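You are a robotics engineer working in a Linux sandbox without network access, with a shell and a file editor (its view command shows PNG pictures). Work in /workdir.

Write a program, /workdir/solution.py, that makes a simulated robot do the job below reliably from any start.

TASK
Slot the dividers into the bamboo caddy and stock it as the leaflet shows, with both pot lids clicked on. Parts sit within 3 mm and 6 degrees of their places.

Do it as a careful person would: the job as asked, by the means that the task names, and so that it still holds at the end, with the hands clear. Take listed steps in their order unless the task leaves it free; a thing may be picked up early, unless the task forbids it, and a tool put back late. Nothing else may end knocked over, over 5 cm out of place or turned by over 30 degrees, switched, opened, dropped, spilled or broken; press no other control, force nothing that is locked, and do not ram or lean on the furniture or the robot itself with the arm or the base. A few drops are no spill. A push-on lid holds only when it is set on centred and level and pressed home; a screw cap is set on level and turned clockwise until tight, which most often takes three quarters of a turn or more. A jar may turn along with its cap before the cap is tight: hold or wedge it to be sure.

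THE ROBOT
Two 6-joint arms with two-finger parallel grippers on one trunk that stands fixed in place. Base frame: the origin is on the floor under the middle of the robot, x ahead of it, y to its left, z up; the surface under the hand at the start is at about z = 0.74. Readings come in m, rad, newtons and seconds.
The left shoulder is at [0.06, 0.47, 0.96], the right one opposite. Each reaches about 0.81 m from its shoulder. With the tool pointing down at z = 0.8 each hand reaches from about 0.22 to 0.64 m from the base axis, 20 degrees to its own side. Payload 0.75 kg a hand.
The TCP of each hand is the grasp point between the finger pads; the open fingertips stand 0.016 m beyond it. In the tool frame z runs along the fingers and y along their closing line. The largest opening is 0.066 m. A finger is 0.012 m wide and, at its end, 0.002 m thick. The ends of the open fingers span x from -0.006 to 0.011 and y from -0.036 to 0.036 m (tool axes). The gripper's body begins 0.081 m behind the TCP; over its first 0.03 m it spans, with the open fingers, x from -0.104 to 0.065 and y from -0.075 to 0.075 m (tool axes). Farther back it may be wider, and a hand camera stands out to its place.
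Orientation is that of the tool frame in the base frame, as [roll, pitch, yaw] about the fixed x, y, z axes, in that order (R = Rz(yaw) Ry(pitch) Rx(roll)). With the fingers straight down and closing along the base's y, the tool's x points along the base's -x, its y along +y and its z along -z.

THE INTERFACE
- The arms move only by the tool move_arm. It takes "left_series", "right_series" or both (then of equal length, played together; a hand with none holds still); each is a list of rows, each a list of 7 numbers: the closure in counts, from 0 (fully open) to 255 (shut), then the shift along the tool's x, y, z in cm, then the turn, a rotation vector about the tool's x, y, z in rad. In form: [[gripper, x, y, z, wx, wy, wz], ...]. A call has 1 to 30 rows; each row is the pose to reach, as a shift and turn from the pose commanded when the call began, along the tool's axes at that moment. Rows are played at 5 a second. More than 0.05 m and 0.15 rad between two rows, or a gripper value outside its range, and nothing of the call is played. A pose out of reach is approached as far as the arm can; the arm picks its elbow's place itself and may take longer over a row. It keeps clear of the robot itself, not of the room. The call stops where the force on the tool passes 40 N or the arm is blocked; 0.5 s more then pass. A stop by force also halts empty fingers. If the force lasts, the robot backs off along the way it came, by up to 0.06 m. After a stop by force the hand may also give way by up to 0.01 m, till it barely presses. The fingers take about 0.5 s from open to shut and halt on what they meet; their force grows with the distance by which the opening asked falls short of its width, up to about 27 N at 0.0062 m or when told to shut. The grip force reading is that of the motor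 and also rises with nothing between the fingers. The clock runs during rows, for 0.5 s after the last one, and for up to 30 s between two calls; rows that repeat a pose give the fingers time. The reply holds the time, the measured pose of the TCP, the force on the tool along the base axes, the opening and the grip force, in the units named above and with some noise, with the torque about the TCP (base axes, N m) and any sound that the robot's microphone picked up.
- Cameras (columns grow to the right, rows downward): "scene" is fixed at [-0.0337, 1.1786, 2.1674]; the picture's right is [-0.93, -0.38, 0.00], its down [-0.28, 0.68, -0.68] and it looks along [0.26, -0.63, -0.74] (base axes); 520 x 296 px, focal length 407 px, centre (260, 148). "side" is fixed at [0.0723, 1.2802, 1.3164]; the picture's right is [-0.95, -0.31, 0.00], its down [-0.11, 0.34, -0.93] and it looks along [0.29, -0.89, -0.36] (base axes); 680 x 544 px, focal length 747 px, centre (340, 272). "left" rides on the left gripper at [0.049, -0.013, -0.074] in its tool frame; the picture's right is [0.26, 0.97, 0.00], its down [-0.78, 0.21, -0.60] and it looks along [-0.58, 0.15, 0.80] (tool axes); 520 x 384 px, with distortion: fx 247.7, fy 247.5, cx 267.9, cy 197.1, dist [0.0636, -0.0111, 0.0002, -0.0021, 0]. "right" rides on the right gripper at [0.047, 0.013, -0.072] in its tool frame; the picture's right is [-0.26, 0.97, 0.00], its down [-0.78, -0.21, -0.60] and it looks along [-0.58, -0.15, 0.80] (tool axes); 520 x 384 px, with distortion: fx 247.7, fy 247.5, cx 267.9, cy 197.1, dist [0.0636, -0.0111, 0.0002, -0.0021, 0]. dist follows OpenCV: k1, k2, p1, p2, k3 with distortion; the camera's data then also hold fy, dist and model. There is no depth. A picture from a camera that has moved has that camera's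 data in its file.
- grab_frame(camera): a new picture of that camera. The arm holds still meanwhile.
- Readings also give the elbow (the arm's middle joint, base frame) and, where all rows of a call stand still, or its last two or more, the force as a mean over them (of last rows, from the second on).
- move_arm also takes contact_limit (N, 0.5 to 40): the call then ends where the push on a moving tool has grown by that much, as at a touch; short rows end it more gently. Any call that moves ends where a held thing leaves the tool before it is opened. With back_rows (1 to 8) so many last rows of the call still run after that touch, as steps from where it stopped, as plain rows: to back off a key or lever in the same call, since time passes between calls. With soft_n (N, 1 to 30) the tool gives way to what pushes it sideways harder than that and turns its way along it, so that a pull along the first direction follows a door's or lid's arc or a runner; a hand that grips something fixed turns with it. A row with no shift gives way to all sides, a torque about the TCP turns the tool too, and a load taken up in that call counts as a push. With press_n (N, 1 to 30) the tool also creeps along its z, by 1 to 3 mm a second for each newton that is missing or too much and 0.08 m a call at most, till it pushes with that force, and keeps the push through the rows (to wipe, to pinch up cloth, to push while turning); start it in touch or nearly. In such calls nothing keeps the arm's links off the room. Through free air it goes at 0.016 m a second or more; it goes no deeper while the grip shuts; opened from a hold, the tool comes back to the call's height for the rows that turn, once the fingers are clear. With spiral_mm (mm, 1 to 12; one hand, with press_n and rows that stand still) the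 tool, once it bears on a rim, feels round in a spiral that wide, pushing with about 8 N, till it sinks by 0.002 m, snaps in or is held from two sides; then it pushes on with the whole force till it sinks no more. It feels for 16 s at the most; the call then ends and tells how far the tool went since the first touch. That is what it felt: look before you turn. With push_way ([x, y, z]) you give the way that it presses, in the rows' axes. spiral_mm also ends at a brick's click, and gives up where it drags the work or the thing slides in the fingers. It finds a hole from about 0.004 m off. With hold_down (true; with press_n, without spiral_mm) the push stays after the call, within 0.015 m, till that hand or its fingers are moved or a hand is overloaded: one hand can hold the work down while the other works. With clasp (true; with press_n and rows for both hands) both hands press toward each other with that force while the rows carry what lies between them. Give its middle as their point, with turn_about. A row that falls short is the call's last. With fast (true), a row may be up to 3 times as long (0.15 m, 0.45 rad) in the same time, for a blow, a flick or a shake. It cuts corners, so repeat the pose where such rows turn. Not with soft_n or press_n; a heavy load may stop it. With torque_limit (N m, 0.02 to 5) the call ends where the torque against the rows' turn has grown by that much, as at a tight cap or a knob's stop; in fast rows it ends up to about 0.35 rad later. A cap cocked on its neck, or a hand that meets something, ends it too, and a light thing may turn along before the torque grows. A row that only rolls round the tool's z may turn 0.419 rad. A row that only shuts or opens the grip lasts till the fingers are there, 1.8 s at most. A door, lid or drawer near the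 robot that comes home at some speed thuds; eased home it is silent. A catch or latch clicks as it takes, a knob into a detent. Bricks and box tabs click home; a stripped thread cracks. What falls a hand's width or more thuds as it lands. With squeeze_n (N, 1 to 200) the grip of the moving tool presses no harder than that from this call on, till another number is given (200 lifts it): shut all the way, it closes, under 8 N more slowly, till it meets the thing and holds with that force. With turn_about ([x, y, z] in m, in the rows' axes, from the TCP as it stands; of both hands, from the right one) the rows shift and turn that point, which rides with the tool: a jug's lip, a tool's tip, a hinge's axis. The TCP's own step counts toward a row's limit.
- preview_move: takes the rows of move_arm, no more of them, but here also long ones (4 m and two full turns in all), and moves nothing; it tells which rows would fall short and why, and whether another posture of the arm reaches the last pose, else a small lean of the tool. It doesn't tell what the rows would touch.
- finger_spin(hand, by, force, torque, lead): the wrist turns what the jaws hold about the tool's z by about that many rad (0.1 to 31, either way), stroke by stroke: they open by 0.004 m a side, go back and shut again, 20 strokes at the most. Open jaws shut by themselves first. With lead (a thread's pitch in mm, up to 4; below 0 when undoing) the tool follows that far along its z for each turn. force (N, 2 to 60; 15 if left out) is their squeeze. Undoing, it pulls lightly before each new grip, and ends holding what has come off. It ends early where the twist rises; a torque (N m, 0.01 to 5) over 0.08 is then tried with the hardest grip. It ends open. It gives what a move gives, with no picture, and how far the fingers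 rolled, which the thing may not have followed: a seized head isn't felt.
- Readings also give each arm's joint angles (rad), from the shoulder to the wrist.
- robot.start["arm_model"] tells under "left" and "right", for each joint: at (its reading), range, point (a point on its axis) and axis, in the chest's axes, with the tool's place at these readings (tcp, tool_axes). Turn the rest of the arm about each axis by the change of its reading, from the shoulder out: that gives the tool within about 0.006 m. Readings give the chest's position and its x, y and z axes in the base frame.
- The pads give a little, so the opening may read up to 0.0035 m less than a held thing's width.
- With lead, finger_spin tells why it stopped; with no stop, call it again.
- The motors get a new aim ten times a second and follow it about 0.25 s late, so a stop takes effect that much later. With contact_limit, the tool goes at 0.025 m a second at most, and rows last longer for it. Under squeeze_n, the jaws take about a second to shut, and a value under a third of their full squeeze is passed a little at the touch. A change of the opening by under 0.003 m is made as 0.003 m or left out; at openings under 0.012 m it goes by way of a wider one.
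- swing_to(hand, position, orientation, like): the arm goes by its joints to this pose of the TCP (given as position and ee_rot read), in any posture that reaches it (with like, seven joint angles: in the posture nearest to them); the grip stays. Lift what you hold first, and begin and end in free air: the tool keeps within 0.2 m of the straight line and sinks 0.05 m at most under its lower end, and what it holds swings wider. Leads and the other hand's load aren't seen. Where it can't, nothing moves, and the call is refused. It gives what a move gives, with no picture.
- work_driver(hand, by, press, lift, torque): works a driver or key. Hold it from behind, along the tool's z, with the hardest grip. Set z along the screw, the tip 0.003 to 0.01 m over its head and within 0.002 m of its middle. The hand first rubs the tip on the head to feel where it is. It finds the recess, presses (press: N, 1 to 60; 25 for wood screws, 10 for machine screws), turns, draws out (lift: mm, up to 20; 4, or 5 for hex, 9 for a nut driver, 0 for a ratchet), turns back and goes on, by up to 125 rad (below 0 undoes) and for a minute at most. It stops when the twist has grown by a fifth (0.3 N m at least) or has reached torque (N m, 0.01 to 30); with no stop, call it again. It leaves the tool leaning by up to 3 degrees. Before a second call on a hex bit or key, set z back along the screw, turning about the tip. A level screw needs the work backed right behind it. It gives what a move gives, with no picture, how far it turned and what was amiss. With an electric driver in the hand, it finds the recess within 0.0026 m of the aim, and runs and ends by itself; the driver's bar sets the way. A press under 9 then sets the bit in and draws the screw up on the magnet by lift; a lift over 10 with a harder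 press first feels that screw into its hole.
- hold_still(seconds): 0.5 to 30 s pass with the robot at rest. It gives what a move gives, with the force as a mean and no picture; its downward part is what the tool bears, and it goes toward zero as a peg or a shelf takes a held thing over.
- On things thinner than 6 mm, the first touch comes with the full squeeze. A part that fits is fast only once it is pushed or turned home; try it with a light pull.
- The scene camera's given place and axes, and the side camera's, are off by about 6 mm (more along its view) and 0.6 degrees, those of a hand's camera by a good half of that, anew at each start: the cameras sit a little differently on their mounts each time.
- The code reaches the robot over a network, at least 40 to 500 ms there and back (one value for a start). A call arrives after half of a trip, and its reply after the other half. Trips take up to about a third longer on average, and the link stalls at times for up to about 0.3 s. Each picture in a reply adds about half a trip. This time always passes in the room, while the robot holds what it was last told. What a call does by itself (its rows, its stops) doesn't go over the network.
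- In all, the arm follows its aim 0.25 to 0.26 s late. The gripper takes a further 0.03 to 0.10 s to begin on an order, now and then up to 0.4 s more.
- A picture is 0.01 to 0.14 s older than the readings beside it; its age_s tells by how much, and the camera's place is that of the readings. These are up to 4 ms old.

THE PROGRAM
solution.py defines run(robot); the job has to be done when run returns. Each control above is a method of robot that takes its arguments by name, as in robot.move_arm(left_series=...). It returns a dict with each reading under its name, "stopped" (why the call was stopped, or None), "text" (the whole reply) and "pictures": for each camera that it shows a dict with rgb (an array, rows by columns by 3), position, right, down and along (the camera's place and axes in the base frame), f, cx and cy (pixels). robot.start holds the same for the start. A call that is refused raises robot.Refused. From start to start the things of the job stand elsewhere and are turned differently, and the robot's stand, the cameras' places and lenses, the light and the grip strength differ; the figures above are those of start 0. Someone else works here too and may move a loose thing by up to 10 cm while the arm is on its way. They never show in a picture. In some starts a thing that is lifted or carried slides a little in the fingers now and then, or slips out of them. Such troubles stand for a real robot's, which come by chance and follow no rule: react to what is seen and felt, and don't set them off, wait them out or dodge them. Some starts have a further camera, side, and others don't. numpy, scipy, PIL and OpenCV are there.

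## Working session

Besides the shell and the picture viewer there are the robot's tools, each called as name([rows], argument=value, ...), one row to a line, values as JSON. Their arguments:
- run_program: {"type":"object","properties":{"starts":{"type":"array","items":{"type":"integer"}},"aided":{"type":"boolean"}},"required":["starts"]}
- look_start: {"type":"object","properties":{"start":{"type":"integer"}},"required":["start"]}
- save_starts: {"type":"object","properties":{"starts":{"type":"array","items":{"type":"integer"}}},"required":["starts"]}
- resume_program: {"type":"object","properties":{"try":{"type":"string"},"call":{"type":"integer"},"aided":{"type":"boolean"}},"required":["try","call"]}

Start 0 reads:
time: 0.0
left_position: [0.3199, 0.1522, 1.0136]
left_ee_rot: [3.133, -0.007, 3.14]
left_contact_force: [-0.1, -0.2, 0.2]
left_moment: [0.02, 0.01, -0.04]
left_gripper_width: 0.066
left_finger_force: 0.1
left_joint angles: [0.887, 0.188, 0.0, 1.484, 0.0, 1.482, 0.883]
left_elbow: [0.1331, 0.381, 1.244]
right_position: [0.3203, -0.1521, 1.0197]
right_ee_rot: [-3.131, -0.005, -3.141]
right_contact_force: [0.3, 0.5, 0.5]
right_moment: [-0.05, 0.07, -0.03]
right_gripper_width: 0.066
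right_finger_force: 0.1
right_joint angles: [0.887, 0.187, 0.0, 1.466, -0.002, 1.501, 0.885]
right_elbow: [0.132, -0.3819, 1.244]
chest position: [-0.0, 0.0002, 0.96]
chest axes: [[1.0, 0.0, 0.0], [0.0, 1.0, 0.0], [0.0, 0.0, 1.0]]
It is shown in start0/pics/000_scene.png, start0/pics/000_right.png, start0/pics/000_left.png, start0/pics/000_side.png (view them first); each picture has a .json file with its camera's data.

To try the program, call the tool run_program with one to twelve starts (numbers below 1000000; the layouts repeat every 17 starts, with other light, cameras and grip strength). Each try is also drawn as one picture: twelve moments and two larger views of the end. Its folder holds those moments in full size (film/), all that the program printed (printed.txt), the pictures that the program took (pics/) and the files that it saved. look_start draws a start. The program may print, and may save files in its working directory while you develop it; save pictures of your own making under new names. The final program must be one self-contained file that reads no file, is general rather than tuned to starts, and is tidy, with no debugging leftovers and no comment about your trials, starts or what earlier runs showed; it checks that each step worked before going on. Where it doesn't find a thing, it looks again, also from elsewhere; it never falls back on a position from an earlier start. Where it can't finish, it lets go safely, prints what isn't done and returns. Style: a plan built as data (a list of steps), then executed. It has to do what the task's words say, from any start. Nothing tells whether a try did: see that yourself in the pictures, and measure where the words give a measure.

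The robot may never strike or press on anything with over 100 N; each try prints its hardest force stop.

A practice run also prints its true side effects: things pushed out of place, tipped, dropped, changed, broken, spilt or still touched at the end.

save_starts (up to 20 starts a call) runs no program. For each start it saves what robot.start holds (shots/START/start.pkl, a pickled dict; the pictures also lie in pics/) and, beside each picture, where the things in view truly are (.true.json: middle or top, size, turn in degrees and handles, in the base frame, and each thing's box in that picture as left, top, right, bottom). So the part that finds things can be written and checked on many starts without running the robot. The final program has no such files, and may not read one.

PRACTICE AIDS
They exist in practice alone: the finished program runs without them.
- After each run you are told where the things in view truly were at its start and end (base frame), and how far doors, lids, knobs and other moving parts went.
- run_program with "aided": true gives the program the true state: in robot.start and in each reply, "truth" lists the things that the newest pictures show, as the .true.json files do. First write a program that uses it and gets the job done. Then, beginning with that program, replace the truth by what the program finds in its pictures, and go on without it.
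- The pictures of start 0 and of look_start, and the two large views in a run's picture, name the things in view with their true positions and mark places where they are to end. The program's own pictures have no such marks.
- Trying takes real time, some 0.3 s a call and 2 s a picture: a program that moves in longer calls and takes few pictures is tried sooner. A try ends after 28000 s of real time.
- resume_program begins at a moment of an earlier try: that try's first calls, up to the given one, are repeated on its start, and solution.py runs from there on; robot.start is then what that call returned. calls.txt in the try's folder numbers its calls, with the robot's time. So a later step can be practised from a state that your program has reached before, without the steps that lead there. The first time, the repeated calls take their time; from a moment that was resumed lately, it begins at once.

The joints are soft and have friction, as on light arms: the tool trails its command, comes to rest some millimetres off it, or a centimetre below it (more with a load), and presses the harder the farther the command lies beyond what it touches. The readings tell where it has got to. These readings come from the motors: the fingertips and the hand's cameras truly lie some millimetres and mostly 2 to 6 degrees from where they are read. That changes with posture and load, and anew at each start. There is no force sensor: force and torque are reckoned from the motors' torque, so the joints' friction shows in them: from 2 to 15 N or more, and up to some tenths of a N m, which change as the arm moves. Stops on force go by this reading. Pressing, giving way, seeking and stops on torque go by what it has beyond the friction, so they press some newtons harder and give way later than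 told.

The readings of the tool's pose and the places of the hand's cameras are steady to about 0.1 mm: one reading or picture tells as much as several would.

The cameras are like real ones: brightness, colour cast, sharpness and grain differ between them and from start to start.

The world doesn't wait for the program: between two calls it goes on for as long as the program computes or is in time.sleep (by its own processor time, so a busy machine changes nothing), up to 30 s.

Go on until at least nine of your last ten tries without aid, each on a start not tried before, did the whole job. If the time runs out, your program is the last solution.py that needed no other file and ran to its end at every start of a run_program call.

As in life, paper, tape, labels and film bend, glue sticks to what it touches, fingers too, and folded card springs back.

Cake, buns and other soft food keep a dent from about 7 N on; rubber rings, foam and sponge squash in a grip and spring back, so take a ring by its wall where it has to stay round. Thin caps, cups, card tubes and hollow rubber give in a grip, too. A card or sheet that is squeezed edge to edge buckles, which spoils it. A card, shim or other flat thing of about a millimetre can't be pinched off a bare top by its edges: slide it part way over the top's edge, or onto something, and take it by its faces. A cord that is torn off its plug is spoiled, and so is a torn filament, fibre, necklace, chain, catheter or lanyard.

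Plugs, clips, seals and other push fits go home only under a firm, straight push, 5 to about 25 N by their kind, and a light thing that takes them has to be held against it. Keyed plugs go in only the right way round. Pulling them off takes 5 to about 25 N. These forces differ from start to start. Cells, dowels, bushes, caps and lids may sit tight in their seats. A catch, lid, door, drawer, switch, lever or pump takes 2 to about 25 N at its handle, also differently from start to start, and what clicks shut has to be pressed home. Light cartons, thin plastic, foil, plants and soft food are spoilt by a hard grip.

```bash
cd /workdir; ls -laR . | head -60; nproc; free -g; python3 -c "import cv2, numpy, scipy; print(cv2.__version__, numpy.__version__, scipy.__version__)"; pip list 2>/dev/null
```

```text
.:
total 16
drwxr-xr-x  4 agent agent 4096 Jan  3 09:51 .
drwxr-xr-x 22 root  root  4096 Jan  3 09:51 ..
drwxr-xr-x  2 agent agent 4096 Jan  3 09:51 pics
drwxr-xr-x  3 agent agent 4096 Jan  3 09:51 start0

./pics:
total 8
drwxr-xr-x 2 agent agent 4096 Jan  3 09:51 .
drwxr-xr-x 4 agent agent 4096 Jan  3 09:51 ..

./start0:
total 12
drwxr-xr-x 3 agent agent 4096 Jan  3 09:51 .
drwxr-xr-x 4 agent agent 4096 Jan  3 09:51 ..
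drwxr-xr-x 2 agent agent 4096 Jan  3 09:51 pics

./start0/pics:
total 1228
drwxr-xr-x 2 agent agent   4096 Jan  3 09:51 .
drwxr-xr-x 3 agent agent   4096 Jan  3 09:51 ..
-rw-r--r-- 1 agent agent    275 Jan  1  1970 000_left.json
-rw-r--r-- 1 agent agent 278829 Jan  1  1970 000_left.png
-rw-r--r-- 1 agent agent    276 Jan  1  1970 000_right.json
-rw-r--r-- 1 agent agent 262318 Jan  1  1970 000_right.png
-rw-r--r-- 1 agent agent    198 Jan  1  1970 000_scene.json
-rw-r--r-- 1 agent agent 221829 Jan  1  1970 000_scene.png
-rw-r--r-- 1 agent agent    197 Jan  1  1970 000_side.json
-rw-r--r-- 1 agent agent 455101 Jan  1  1970 000_side.png
2
               total        used        free      shared  buff/cache   available
Mem:               3           0           3           0           0           3
Swap:              0           0           0
4.12.0 2.3.5 1.16.1
```

View /workdir/start0/pics/000_scene.png

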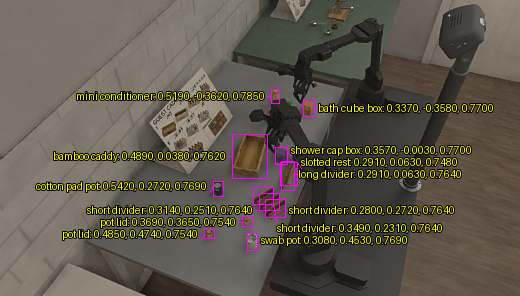

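View /workdir/start0/pics/000_right.png

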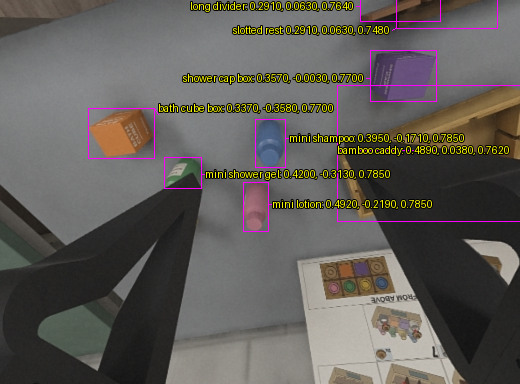

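View /workdir/start0/pics/000_left.png

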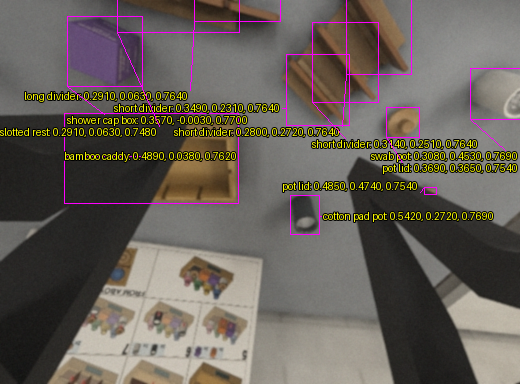

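View /workdir/start0/pics/000_side.png

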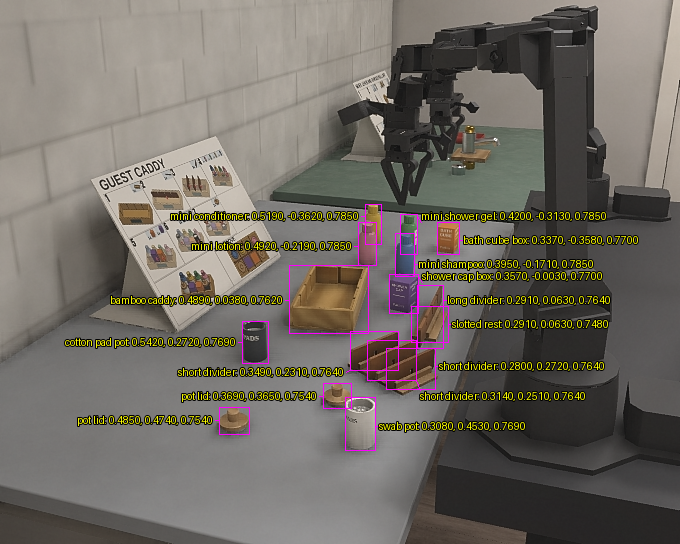

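save_starts(starts=[0,1,2,3,4,5,6,7,8,9,10,11,12,13,14,15,16])

```text
shots/0: start.pkl, pics/000_scene.true.json, pics/000_right.true.json, pics/000_left.true.json, pics/000_side.true.json
shots/1: start.pkl, pics/000_scene.true.json, pics/000_right.true.json, pics/000_left.true.json, pics/000_side.true.json
shots/2: start.pkl, pics/000_scene.true.json, pics/000_right.true.json, pics/000_left.true.json, pics/000_side.true.json
shots/3: start.pkl, pics/000_scene.true.json, pics/000_right.true.json, pics/000_left.true.json, pics/000_side.true.json
shots/4: start.pkl, pics/000_scene.true.json, pics/000_right.true.json, pics/000_left.true.json, pics/000_side.true.json
shots/5: start.pkl, pics/000_scene.true.json, pics/000_right.true.json, pics/000_left.true.json, pics/000_side.true.json
shots/6: start.pkl, pics/000_scene.true.json, pics/000_right.true.json, pics/000_left.true.json, pics/000_side.true.json
shots/7: start.pkl, pics/000_scene.true.json, pics/000_right.true.json, pics/000_left.true.json, pics/000_side.true.json
shots/8: start.pkl, pics/000_scene.true.json, pics/000_right.true.json, pics/000_left.true.json, pics/000_side.true.json
shots/9: start.pkl, pics/000_scene.true.json, pics/000_right.true.json, pics/000_left.true.json, pics/000_side.true.json
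shots/10: start.pkl, pics/000_scene.true.json, pics/000_right.true.json, pics/000_left.true.json, pics/000_side.true.json
shots/11: start.pkl, pics/000_scene.true.json, pics/000_right.true.json, pics/000_left.true.json, pics/000_side.true.json
shots/12: start.pkl, pics/000_scene.true.json, pics/000_right.true.json, pics/000_left.true.json, pics/000_side.true.json
shots/13: start.pkl, pics/000_scene.true.json, pics/000_right.true.json, pics/000_left.true.json, pics/000_side.true.json
shots/14: start.pkl, pics/000_scene.true.json, pics/000_right.true.json, pics/000_left.true.json, pics/000_side.true.json
shots/15: start.pkl, pics/000_scene.true.json, pics/000_right.true.json, pics/000_left.true.json, pics/000_side.true.json
shots/16: start.pkl, pics/000_scene.true.json, pics/000_right.true.json, pics/000_left.true.json, pics/000_side.true.json
```

```bash
cd /workdir; cat start0/pics/*.json; ls -R shots | head -40
```

```text
{"position": [0.2718, 0.139, 1.088], "right": [-0.2538, 0.9672, 0.0102], "down": [0.7801, 0.1984, 0.5934], "along": [0.5718, 0.1586, -0.8049], "f": 247.7, "cx": 267.9, "cy": 197.1, "fy": 247.5, "dist": [0.0636, -0.0111, 0.0002, -0.0021, 0], "model": "radial", "age_s": 0.056}{"position": [0.2724, -0.139, 1.0912], "right": [0.2568, 0.9664, -0.0114], "down": [0.7789, -0.2, 0.5944], "along": [0.5722, -0.1615, -0.8041], "f": 247.7, "cx": 267.9, "cy": 197.1, "fy": 247.5, "dist": [0.0636, -0.0111, 0.0002, -0.0021, 0], "model": "radial", "age_s": 0.044}{"position": [-0.0337, 1.1786, 2.1674], "right": [-0.9254, -0.3789, 0.0], "down": [-0.2792, 0.682, -0.6759], "along": [0.2561, -0.6255, -0.737], "f": 406.6, "cx": 260.0, "cy": 148.0, "age_s": 0.034}{"position": [0.0723, 1.2802, 1.3164], "right": [-0.9509, -0.3095, 0.0], "down": [-0.1107, 0.3401, -0.9338], "along":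 [0.289, -0.888, -0.3577], "f": 747.3, "cx": 340.0, "cy": 272.0, "age_s": 0.045}shots:
0
1
10
11
12
13
14
15
16
2
3
4
5
6
7
8
9

shots/0:
pics
start.pkl

shots/0/pics:
000_left.json
000_left.png
000_left.true.json
000_right.json
000_right.png
000_right.true.json
000_scene.json
000_scene.png
000_scene.true.json
000_side.json
000_side.png
000_side.true.json

shots/1:
pics
start.pkl
```

```bash
cd /workdir; cat shots/0/pics/000_side.true.json; echo; python3 -c "
import pickle
d=pickle.load(open('shots/0/start.pkl','rb'))
for k,v in d.items():
    if k=='pictures':
        for c,p in v.items():
            print(c,{a:(b if a!='rgb' else b.shape) for a,b in p.items()})
    else: print(k,':',v)
"
```

```text
{"time_s": 0.0, "things": [{"name": "bamboo caddy", "centre": [0.489, 0.038, 0.762], "size": [0.217, 0.116, 0.044], "yaw": 99.0, "tilt": 0, "foot_top_z": [0.74, 0.784], "box": [289, 265, 368, 333]}, {"name": "long divider", "centre": [0.291, 0.063, 0.764], "size": [0.205, 0.005, 0.036], "yaw": -89.0, "tilt": 0, "foot_top_z": [0.746, 0.782], "box": [417, 285, 443, 348]}, {"name": "short divider", "centre": [0.28, 0.272, 0.764], "size": [0.103, 0.005, 0.036], "yaw": -121.0, "tilt": 0, "foot_top_z": [0.746, 0.782], "box": [386, 348, 435, 389]}, {"name": "short divider", "centre": [0.314, 0.251, 0.764], "size": [0.103, 0.005, 0.036], "yaw": -121.0, "tilt": 0, "foot_top_z": [0.746, 0.782], "box": [367, 340, 416, 380]}, {"name": "short divider", "centre": [0.349, 0.231, 0.764], "size": [0.103, 0.005, 0.036], "yaw": -121.0, "tilt": 0, "foot_top_z": [0.746, 0.782], "box": [350, 331, 398, 370]}, {"name": "mini shampoo", "centre": [0.395, -0.171, 0.785], "size": [0.038, 0.038, 0.09], "yaw": 46.0, "tilt": 0, "foot_top_z": [0.74, 0.83], "box": [395, 233, 414, 276]}, {"name": "mini conditioner",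 "centre": [0.519, -0.362, 0.785], "size": [0.038, 0.038, 0.09], "yaw": 123.0, "tilt": 0, "foot_top_z": [0.74, 0.83], "box": [365, 204, 381, 244]}, {"name": "mini shower gel", "centre": [0.42, -0.313, 0.785], "size": [0.038, 0.038, 0.09], "yaw": -63.0, "tilt": 0, "foot_top_z": [0.74, 0.83], "box": [400, 214, 417, 254]}, {"name": "mini lotion", "centre": [0.492, -0.219, 0.785], "size": [0.038, 0.038, 0.09], "yaw": 17.0, "tilt": 0, "foot_top_z": [0.74, 0.83], "box": [358, 222, 376, 265]}, {"name": "swab pot", "centre": [0.308, 0.453, 0.769], "size": [0.04, 0.04, 0.058], "yaw": 145.0, "tilt": 0, "foot_top_z": [0.74, 0.798], "box": [345, 397, 375, 450]}, {"name": "cotton pad pot", "centre": [0.542, 0.272, 0.769], "size": [0.04, 0.04, 0.058], "yaw": -177.0, "tilt": 0, "foot_top_z": [0.74, 0.798], "box": [242, 321, 268, 363]}, {"name": "shower cap box", "centre": [0.357, -0.003, 0.77], "size": [0.04, 0.04, 0.06], "yaw": -101.0, "tilt": 0, "foot_top_z": [0.74, 0.8], "box": [389, 274, 418, 313]}, {"name": "bath cube box", "centre": [0.337, -0.358, 0.77], "size": [0.04, 0.04, 0.06], "yaw": 175.0, "tilt": 0, "foot_top_z": [0.74, 0.8], "box": [437, 222, 459, 254]}, {"name": "pot lid", "centre": [0.485, 0.474, 0.754], "size": [0.041, 0.041, 0.028], "yaw": -179.0, "tilt": 0, "foot_top_z": [0.74, 0.768], "box": [219, 407, 249, 434]}, {"name": "pot lid", "centre": [0.369, 0.365, 0.754], "size": [0.041, 0.041, 0.028], "yaw": 98.0, "tilt": 0, "foot_top_z": [0.74, 0.768], "box": [323, 383, 351, 408]}, {"name": "slotted rest", "centre": [0.291, 0.063, 0.748], "size": [0.12, 0.044, 0.016], "yaw": -89.0, "tilt": 0, "foot_top_z": [0.74, 0.756], "box": [411, 306, 448, 342]}]}
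stopped : None
text : time: 0.0
left_position: [0.3199, 0.1522, 1.0136]
left_ee_rot: [3.133, -0.007, 3.14]
left_contact_force: [-0.1, -0.2, 0.2]
left_moment: [0.02, 0.01, -0.04]
left_gripper_width: 0.066
left_finger_force: 0.1
left_joint angles: [0.887, 0.188, 0.0, 1.484, 0.0, 1.482, 0.883]
left_elbow: [0.1331, 0.381, 1.244]
right_position: [0.3203, -0.1521, 1.0197]
right_ee_rot: [-3.131, -0.005, -3.141]
right_contact_force: [0.3, 0.5, 0.5]
right_moment: [-0.05, 0.07, -0.03]
right_gripper_width: 0.066
right_finger_force: 0.1
right_joint angles: [0.887, 0.187, 0.0, 1.466, -0.002, 1.501, 0.885]
right_elbow: [0.132, -0.3819, 1.244]
chest position: [-0.0, 0.0002, 0.96]
chest axes: [[1.0, 0.0, 0.0], [0.0, 1.0, 0.0], [0.0, 0.0, 1.0]]
time : 0.0
left_position : [0.3199, 0.1522, 1.0136]
left_ee_rot : [3.133, -0.007, 3.14]
left_contact_force : [-0.1, -0.2, 0.2]
left_moment : [0.02, 0.01, -0.04]
left_gripper_width : 0.066
left_finger_force : 0.1
left_joint angles : [0.887, 0.188, 0.0, 1.484, 0.0, 1.482, 0.883]
left_elbow : [0.1331, 0.381, 1.244]
right_position : [0.3203, -0.1521, 1.0197]
right_ee_rot : [-3.131, -0.005, -3.141]
right_contact_force : [0.3, 0.5, 0.5]
right_moment : [-0.05, 0.07, -0.03]
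right_gripper_width : 0.066
right_finger_force : 0.1
right_joint angles : [0.887, 0.187, 0.0, 1.466, -0.002, 1.501, 0.885]
right_elbow : [0.132, -0.3819, 1.244]
chest position : [-0.0, 0.0002, 0.96]
chest axes : [[1.0, 0.0, 0.0], [0.0, 1.0, 0.0], [0.0, 0.0, 1.0]]
scene {'position': array([-0.0337,  1.1786,  2.1674]), 'right': array([-0.9254, -0.3789,  0.    ]), 'down': array([-0.2792,  0.682 , -0.6759]), 'along': array([ 0.2561, -0.6255, -0.737 ]), 'f': 406.6, 'cx': 260.0, 'cy': 148.0, 'age_s': 0.034, 'rgb': (296, 520, 3)}
right {'position': array([ 0.2724, -0.139 ,  1.0912]), 'right': array([ 0.2568,  0.9664, -0.0114]), 'down': array([ 0.7789, -0.2   ,  0.5944]), 'along': array([ 0.5722, -0.1615, -0.8041]), 'f': 247.7, 'cx': 267.9, 'cy': 197.1, 'fy': 247.5, 'dist': array([ 0.0636, -0.0111,  0.0002, -0.0021,  0.    ]), 'model': 'radial', 'age_s': 0.044, 'rgb': (384, 520, 3)}
left {'position': array([0.2718, 0.139 , 1.088 ]), 'right': array([-0.2538,  0.9672,  0.0102]), 'down': array([0.7801, 0.1984, 0.5934]), 'along': array([ 0.5718,  0.1586, -0.8049]), 'f': 247.7, 'cx': 267.9, 'cy': 197.1, 'fy': 247.5, 'dist': array([ 0.0636, -0.0111,  0.0002, -0.0021,  0.    ]), 'model': 'radial', 'age_s': 0.056, 'rgb': (384, 520, 3)}
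side {'position': array([0.0723, 1.2802, 1.3164]), 'right': array([-0.9509, -0.3095,  0.    ]), 'down': array([-0.1107,  0.3401, -0.9338]), 'along': array([ 0.289 , -0.888 , -0.3577]), 'f': 747.3, 'cx': 340.0, 'cy': 272.0, 'age_s': 0.045, 'rgb': (544, 680, 3)}
arm_model : {'left': {'at': [0.88593, 0.18815, 0.0, 1.4837, -0.00035, 1.48161, 0.88401], 'range': [[-3.05433, 3.05433], [-1.81514, 1.22173], [0.0, 0.0], [0.03491, 3.10669], [-3.05433, 3.05433], [-1.8326, 2.19911], [-3.05433, 3.05433]], 'point': [[0.06, 0.47, -0.0481], [0.06, 0.47, 0.0], [0.06, 0.47, 0.0], [0.1325, 0.3812, 0.2836], [0.2584, 0.2271, 0.2634], [0.3213, 0.1501, 0.2533], [0.3206, 0.1511, 0.1486]], 'axis': [[0.0, 0.0, -1.0], [0.7745, 0.6326, 0.0], [0.0, 0.0, 0.0], [0.7745, 0.6326, 0.0], [-0.6294, 0.7705, 0.1009], [0.7745, 0.6326, 0.0003], [0.0073, -0.0094, 0.9999]], 'slides': [False, False, False, False, False, False, False], 'tcp': [0.3199, 0.152, 0.0536], 'tool_axes': [[-1.0, 0.0011, 0.0065], [0.0012, 1.0, 0.0094], [-0.0065, 0.0094, -0.9999]]}, 'right': {'at': [0.88593, 0.18658, 0.0, 1.46608, -0.0014, 1.50046, 0.88471], 'range': [[-3.05433, 3.05433], [-1.81514, 1.22173], [0.0, 0.0], [0.03491, 3.10669], [-3.05433, 3.05433], [-1.8326, 2.19911], [-3.05433, 3.05433]], 'point': [[0.06, -0.47, -0.048], [0.06, -0.47, 0.0], [0.06, -0.47, 0.0], [0.1322, -0.3816, 0.2837], [0.2583, -0.2272, 0.2674], [0.3213, -0.15, 0.2592], [0.3207, -0.151, 0.1545]], 'axis': [[0.0, 0.0, 1.0], [-0.7745, 0.6325, 0.0], [0.0, 0.0, 0.0], [-0.7745, 0.6325, 0.0], [0.6304, 0.7719, -0.0818], [-0.7746, 0.6325, -0.0014], [-0.0062, -0.0098, -0.9999]], 'slides': [False, False, False, False, False, False, False], 'tcp': [0.3202, -0.152, 0.0595], 'tool_axes': [[-1.0, -0.0005, 0.0055], [-0.0006, 1.0, -0.0098], [-0.0054, -0.0098, -0.9999]]}}
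```

```bash
cd /workdir; python3 -c "
import cv2
im=cv2.imread('shots/0/pics/000_side.png')
c=im[120:470,70:480]
cv2.imwrite('pics/a.png',cv2.resize(c,None,fx=3,fy=3,interpolation=cv2.INTER_CUBIC))
"
```

```text
(no output)
```

View /workdir/pics/a.png

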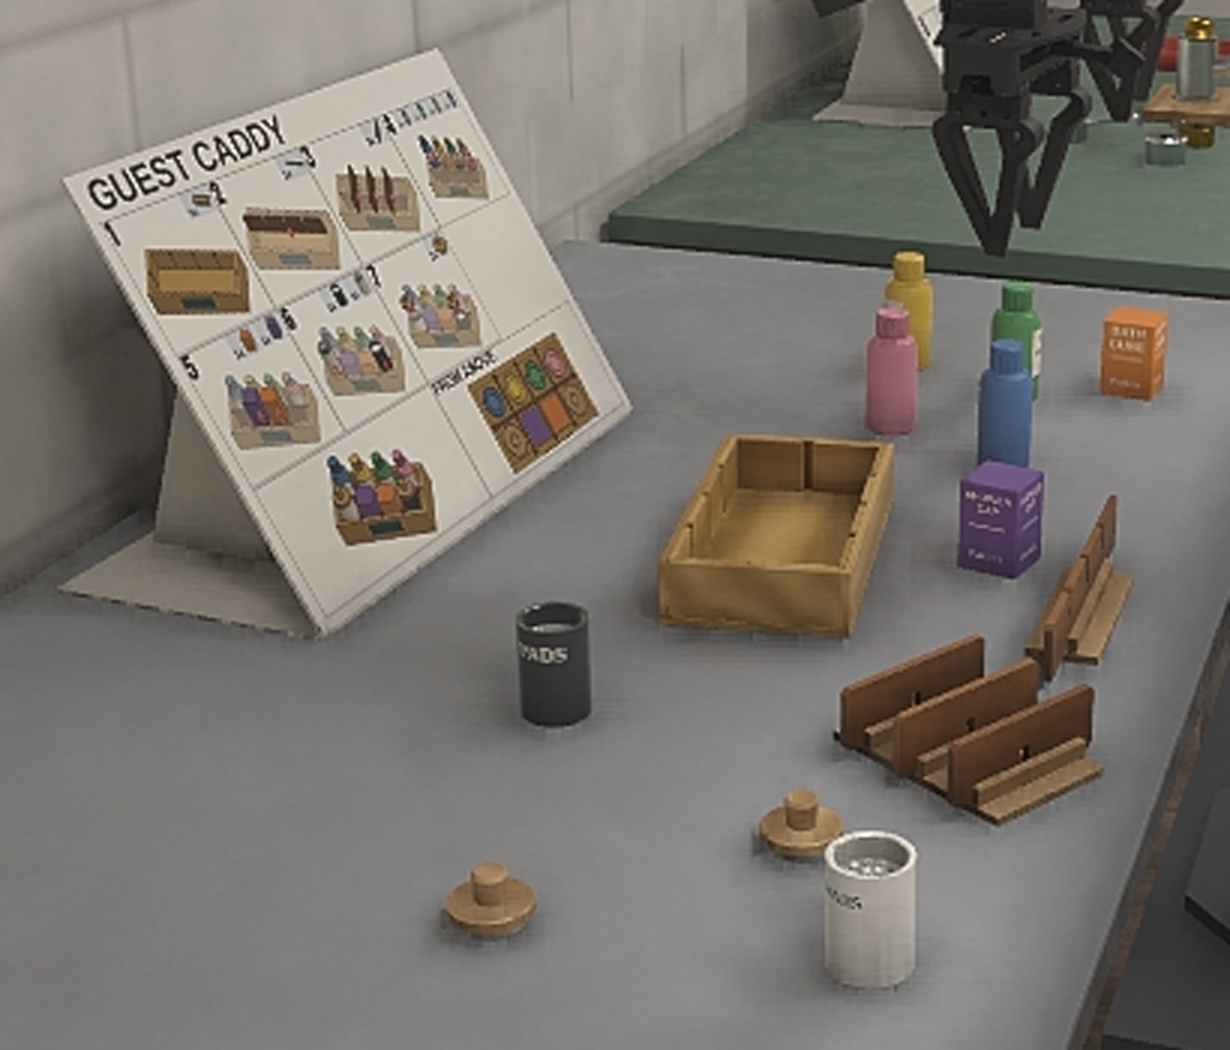

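```bash
cd /workdir; python3 -c "
import json,glob,pickle
import numpy as np
for s in range(17):
    T={}
    for f in sorted(glob.glob(f'shots/{s}/pics/*.true.json')):
        for t in json.load(open(f))['things']:
            T[(t['name'],tuple(t['centre']))]=t
    d=pickle.load(open(f'shots/{s}/start.pkl','rb'))
    print('start',s,list(d['pictures']), d['left_position'],d['right_position'],d['chest position'])
    for k,t in sorted(T.items()):
        print('   ',t['name'],t['centre'],t['size'],t['yaw'],{a:b for a,b in t.items() if a not in('name','centre','size','yaw','box','tilt','foot_top_z')} or '')
" > /tmp/all.txt; head -80 /tmp/all.txt; grep -E "start|caddy" /tmp/all.txt
```

```text
start 0 ['scene', 'right', 'left', 'side'] [0.3199, 0.1522, 1.0136] [0.3203, -0.1521, 1.0197] [-0.0, 0.0002, 0.96]
    bamboo caddy [0.489, 0.038, 0.762] [0.217, 0.116, 0.044] 99.0 
    bath cube box [0.337, -0.358, 0.77] [0.04, 0.04, 0.06] 175.0 
    cotton pad pot [0.542, 0.272, 0.769] [0.04, 0.04, 0.058] -177.0 
    long divider [0.291, 0.063, 0.764] [0.205, 0.005, 0.036] -89.0 
    mini conditioner [0.519, -0.362, 0.785] [0.038, 0.038, 0.09] 123.0 
    mini lotion [0.492, -0.219, 0.785] [0.038, 0.038, 0.09] 17.0 
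    mini shampoo [0.395, -0.171, 0.785] [0.038, 0.038, 0.09] 46.0 
    mini shower gel [0.42, -0.313, 0.785] [0.038, 0.038, 0.09] -63.0 
    pot lid [0.369, 0.365, 0.754] [0.041, 0.041, 0.028] 98.0 
    pot lid [0.485, 0.474, 0.754] [0.041, 0.041, 0.028] -179.0 
    short divider [0.28, 0.272, 0.764] [0.103, 0.005, 0.036] -121.0 
    short divider [0.314, 0.251, 0.764] [0.103, 0.005, 0.036] -121.0 
    short divider [0.349, 0.231, 0.764] [0.103, 0.005, 0.036] -121.0 
    shower cap box [0.357, -0.003, 0.77] [0.04, 0.04, 0.06] -101.0 
    slotted rest [0.291, 0.063, 0.748] [0.12, 0.044, 0.016] -89.0 
    swab pot [0.308, 0.453, 0.769] [0.04, 0.04, 0.058] 145.0 
start 1 ['scene', 'right', 'left', 'side'] [0.3114, 0.1694, 1.0501] [0.2851, -0.0545, 1.0527] [0.0, -0.0, 0.96]
    bamboo caddy [0.458, 0.058, 0.762] [0.217, 0.116, 0.044] -91.0 
    bath cube box [0.496, -0.161, 0.77] [0.04, 0.04, 0.06] 176.0 
    cotton pad pot [0.608, 0.074, 0.769] [0.04, 0.04, 0.058] -112.0 
    long divider [0.304, -0.049, 0.764] [0.205, 0.005, 0.036] -101.0 
    mini conditioner [0.416, -0.132, 0.785] [0.038, 0.038, 0.09] -26.0 
    mini lotion [0.473, -0.3, 0.785] [0.038, 0.038, 0.09] -109.0 
    mini shampoo [0.329, -0.314, 0.785] [0.038, 0.038, 0.09] -31.0 
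    mini shower gel [0.438, -0.224, 0.785] [0.038, 0.038, 0.09] -50.0 
    pot lid [0.443, 0.413, 0.754] [0.041, 0.041, 0.028] 130.0 
    pot lid [0.513, 0.498, 0.754] [0.041, 0.041, 0.028] -77.0 
    short divider [0.277, 0.262, 0.764] [0.103, 0.005, 0.036] -97.0 
    short divider [0.317, 0.257, 0.764] [0.103, 0.005, 0.036] -97.0 
    short divider [0.356, 0.253, 0.764] [0.103, 0.005, 0.036] -97.0 
    shower cap box [0.308, -0.207, 0.77] [0.04, 0.04, 0.06] -60.0 
    slotted rest [0.304, -0.049, 0.748] [0.12, 0.044, 0.016] -101.0 
    swab pot [0.57, 0.277, 0.769] [0.04, 0.04, 0.058] 96.0 
start 2 ['scene', 'right', 'left', 'side'] [0.3295, 0.13, 1.0363] [0.3173, -0.1569, 1.0584] [0.0001, -0.0001, 0.9601]
    bamboo caddy [0.327, -0.036, 0.762] [0.217, 0.116, 0.044] 90.0 
    bath cube box [0.353, -0.205, 0.77] [0.04, 0.04, 0.06] 30.0 
    cotton pad pot [0.333, 0.411, 0.769] [0.04, 0.04, 0.058] 93.0 
    long divider [0.213, -0.028, 0.764] [0.205, 0.005, 0.036] -86.0 
    mini conditioner [0.479, -0.235, 0.785] [0.038, 0.038, 0.09] -17.0 
    mini lotion [0.28, -0.237, 0.785] [0.038, 0.038, 0.09] -170.0 
    mini shampoo [0.206, -0.173, 0.785] [0.038, 0.038, 0.09] -157.0 
    mini shower gel [0.328, -0.426, 0.785] [0.038, 0.038, 0.09] -161.0 
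    pot lid [0.414, 0.21, 0.754] [0.041, 0.041, 0.028] -16.0 
    pot lid [0.509, 0.092, 0.754] [0.041, 0.041, 0.028] -112.0 
    short divider [0.239, 0.172, 0.764] [0.103, 0.005, 0.036] -106.0 
    short divider [0.278, 0.161, 0.764] [0.103, 0.005, 0.036] -106.0 
    short divider [0.316, 0.15, 0.764] [0.103, 0.005, 0.036] -106.0 
    shower cap box [0.506, -0.104, 0.77] [0.04, 0.04, 0.06] 121.0 
    slotted rest [0.278, 0.161, 0.748] [0.08, 0.124, 0.016] -106.0 
    swab pot [0.506, 0.373, 0.769] [0.04, 0.04, 0.058] 62.0 
start 3 ['scene', 'right', 'left', 'side'] [0.266, 0.1159, 1.0818] [0.2606, -0.1283, 1.0769] [0.0, 0.0002, 0.9601]
    bamboo caddy [0.528, -0.021, 0.762] [0.217, 0.116, 0.044] 81.0 
    bath cube box [0.477, -0.208, 0.77] [0.04, 0.04, 0.06] -46.0 
    cotton pad pot [0.557, 0.192, 0.769] [0.04, 0.04, 0.058] 146.0 
    long divider [0.314, 0.016, 0.764] [0.205, 0.005, 0.036] -84.0 
    mini conditioner [0.326, -0.346, 0.785] [0.038, 0.038, 0.09] 145.0 
    mini lotion [0.451, -0.294, 0.785] [0.038, 0.038, 0.09] 92.0 
    mini shampoo [0.389, -0.202, 0.785] [0.038, 0.038, 0.09] -69.0 
    mini shower gel [0.569, -0.222, 0.785] [0.038, 0.038, 0.09] 31.0 
    pot lid [0.395, 0.042, 0.754] [0.041, 0.041, 0.028] 18.0 
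    pot lid [0.636, 0.292, 0.754] [0.041, 0.041, 0.028] 52.0 
    short divider [0.311, 0.238, 0.764] [0.103, 0.005, 0.036] -83.0 
    short divider [0.35, 0.243, 0.764] [0.103, 0.005, 0.036] -83.0 
    short divider [0.39, 0.247, 0.764] [0.103, 0.005, 0.036] -83.0 
    shower cap box [0.369, -0.101, 0.77] [0.04, 0.04, 0.06] -147.0 
    slotted rest [0.314, 0.016, 0.748] [0.12, 0.044, 0.016] -84.0 
    swab pot [0.487, 0.37, 0.769] [0.04, 0.04, 0.058] 171.0 
start 4 ['scene', 'right', 'left', 'side'] [0.3311, 0.7124, 1.0209] [0.3263, -0.1362, 0.9947] [-0.0, -0.0001, 0.96]
    bamboo caddy [0.518, 0.005, 0.762] [0.217, 0.116, 0.044] 109.0 
    bath cube box [0.428, -0.19, 0.77] [0.04, 0.04, 0.06] -12.0 
    cotton pad pot [0.549, 0.234, 0.769] [0.04, 0.04, 0.058] -116.0 
    long divider [0.367, -0.01, 0.764] [0.205, 0.005, 0.036] -75.0 
    mini conditioner [0.506, -0.291, 0.785] [0.038, 0.038, 0.09] -53.0 
    mini lotion [0.64, -0.373, 0.785] [0.038, 0.038, 0.09] 110.0 
    mini shampoo [0.677, 0.065, 0.785] [0.038, 0.038, 0.09] -175.0 
    mini shower gel [0.654, -0.094, 0.785] [0.038, 0.038, 0.09] 13.0 
    pot lid [0.72, 0.281, 0.754] [0.041, 0.041, 0.028] -166.0 
    short divider [0.359, 0.216, 0.764] [0.103, 0.005, 0.036] -72.0 
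    short divider [0.397, 0.228, 0.764] [0.103, 0.005, 0.036] -72.0 
start 0 ['scene', 'right', 'left', 'side'] [0.3199, 0.1522, 1.0136] [0.3203, -0.1521, 1.0197] [-0.0, 0.0002, 0.96]
    bamboo caddy [0.489, 0.038, 0.762] [0.217, 0.116, 0.044] 99.0 
start 1 ['scene', 'right', 'left', 'side'] [0.3114, 0.1694, 1.0501] [0.2851, -0.0545, 1.0527] [0.0, -0.0, 0.96]
    bamboo caddy [0.458, 0.058, 0.762] [0.217, 0.116, 0.044] -91.0 
start 2 ['scene', 'right', 'left', 'side'] [0.3295, 0.13, 1.0363] [0.3173, -0.1569, 1.0584] [0.0001, -0.0001, 0.9601]
    bamboo caddy [0.327, -0.036, 0.762] [0.217, 0.116, 0.044] 90.0 
start 3 ['scene', 'right', 'left', 'side'] [0.266, 0.1159, 1.0818] [0.2606, -0.1283, 1.0769] [0.0, 0.0002, 0.9601]
    bamboo caddy [0.528, -0.021, 0.762] [0.217, 0.116, 0.044] 81.0 
start 4 ['scene', 'right', 'left', 'side'] [0.3311, 0.7124, 1.0209] [0.3263, -0.1362, 0.9947] [-0.0, -0.0001, 0.96]
    bamboo caddy [0.518, 0.005, 0.762] [0.217, 0.116, 0.044] 109.0 
start 5 ['scene', 'right', 'left', 'side'] [0.4139, 0.2092, 0.9914] [0.3345, -0.1164, 0.9881] [0.0, 0.0, 0.9598]
    bamboo caddy [0.409, 0.08, 0.762] [0.217, 0.116, 0.044] -90.0 
start 6 ['scene', 'right', 'left', 'side'] [0.335, 0.1157, 1.0378] [0.3575, -0.2164, 1.0618] [0.0, 0.0, 0.9601]
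    bamboo caddy [0.384, -0.047, 0.762] [0.217, 0.116, 0.044] -78.0 
start 7 ['scene', 'right', 'left', 'side'] [0.3948, 0.1367, 0.9621] [0.416, -0.2277, 0.9926] [0.0, -0.0, 0.9599]
    bamboo caddy [0.471, -0.005, 0.762] [0.217, 0.116, 0.044] 170.0 
start 8 ['scene', 'right', 'left', 'side'] [0.3338, 0.3382, 1.0921] [0.3507, -0.0453, 0.96] [0.0002, -0.0002, 0.96]
    bamboo caddy [0.469, 0.159, 0.762] [0.217, 0.116, 0.044] 12.0 
start 9 ['scene', 'right', 'left', 'side'] [0.4405, 0.3532, 1.0503] [0.3514, -0.0377, 0.9593] [-0.0, -0.0, 0.9599]
    bamboo caddy [0.415, 0.154, 0.762] [0.217, 0.116, 0.044] -95.0 
start 10 ['scene', 'right', 'left', 'side'] [0.3638, 0.2069, 1.0102] [0.3404, -0.0948, 0.9856] [0.0001, 0.0001, 0.96]
    bamboo caddy [0.379, -0.019, 0.762] [0.217, 0.116, 0.044] -90.0 
start 11 ['scene', 'right', 'left', 'side'] [0.3486, 0.2903, 1.0579] [0.3521, -0.0327, 0.96] [-0.0001, 0.0001, 0.9601]
    bamboo caddy [0.439, 0.055, 0.762] [0.217, 0.116, 0.044] 96.0 
start 12 ['scene', 'right', 'left', 'side'] [0.2768, 0.0883, 1.0653] [0.3179, -0.1567, 1.0811] [-0.0001, 0.0001, 0.9599]
    bamboo caddy [0.473, -0.006, 0.762] [0.217, 0.116, 0.044] -80.0 
start 13 ['scene', 'right', 'left', 'side'] [0.3269, 0.1363, 1.0052] [0.3713, -0.1921, 1.0243] [0.0, 0.0002, 0.9602]
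    bamboo caddy [0.466, -0.084, 0.762] [0.217, 0.116, 0.044] 102.0 
start 14 ['scene', 'right', 'left', 'side'] [0.3212, 0.1484, 1.0252] [0.3469, -0.0705, 1.0311] [-0.0003, -0.0, 0.9599]
    bamboo caddy [0.403, 0.032, 0.762] [0.217, 0.116, 0.044] 103.0 
start 15 ['scene', 'right', 'left', 'side'] [0.3815, 0.1703, 0.9932] [0.3317, -0.1215, 1.0125] [-0.0, 0.0, 0.96]
    bamboo caddy [0.516, -0.091, 0.762] [0.217, 0.116, 0.044] 174.0 
start 16 ['scene', 'right', 'left', 'side'] [0.3496, 0.2304, 1.0758] [0.332, -0.1238, 1.0467] [-0.0, -0.0001, 0.96]
    bamboo caddy [0.519, 0.114, 0.762] [0.217, 0.116, 0.044] 110.0 
```

```bash
cd /workdir; python3 -c "
import cv2,numpy as np
ims=[cv2.imread(f'shots/{s}/pics/000_side.png') for s in range(17)]
for k,ss in enumerate([range(1,7),range(7,13),range(13,17)]):
    L=[ims[s][60:540] for s in ss]
    while len(L)<6: L.append(L[0]*0)
    cv2.imwrite(f'pics/side{k}.png',np.vstack([np.hstack(L[:3]),np.hstack(L[3:])]))
"
```

```text
(no output)
```

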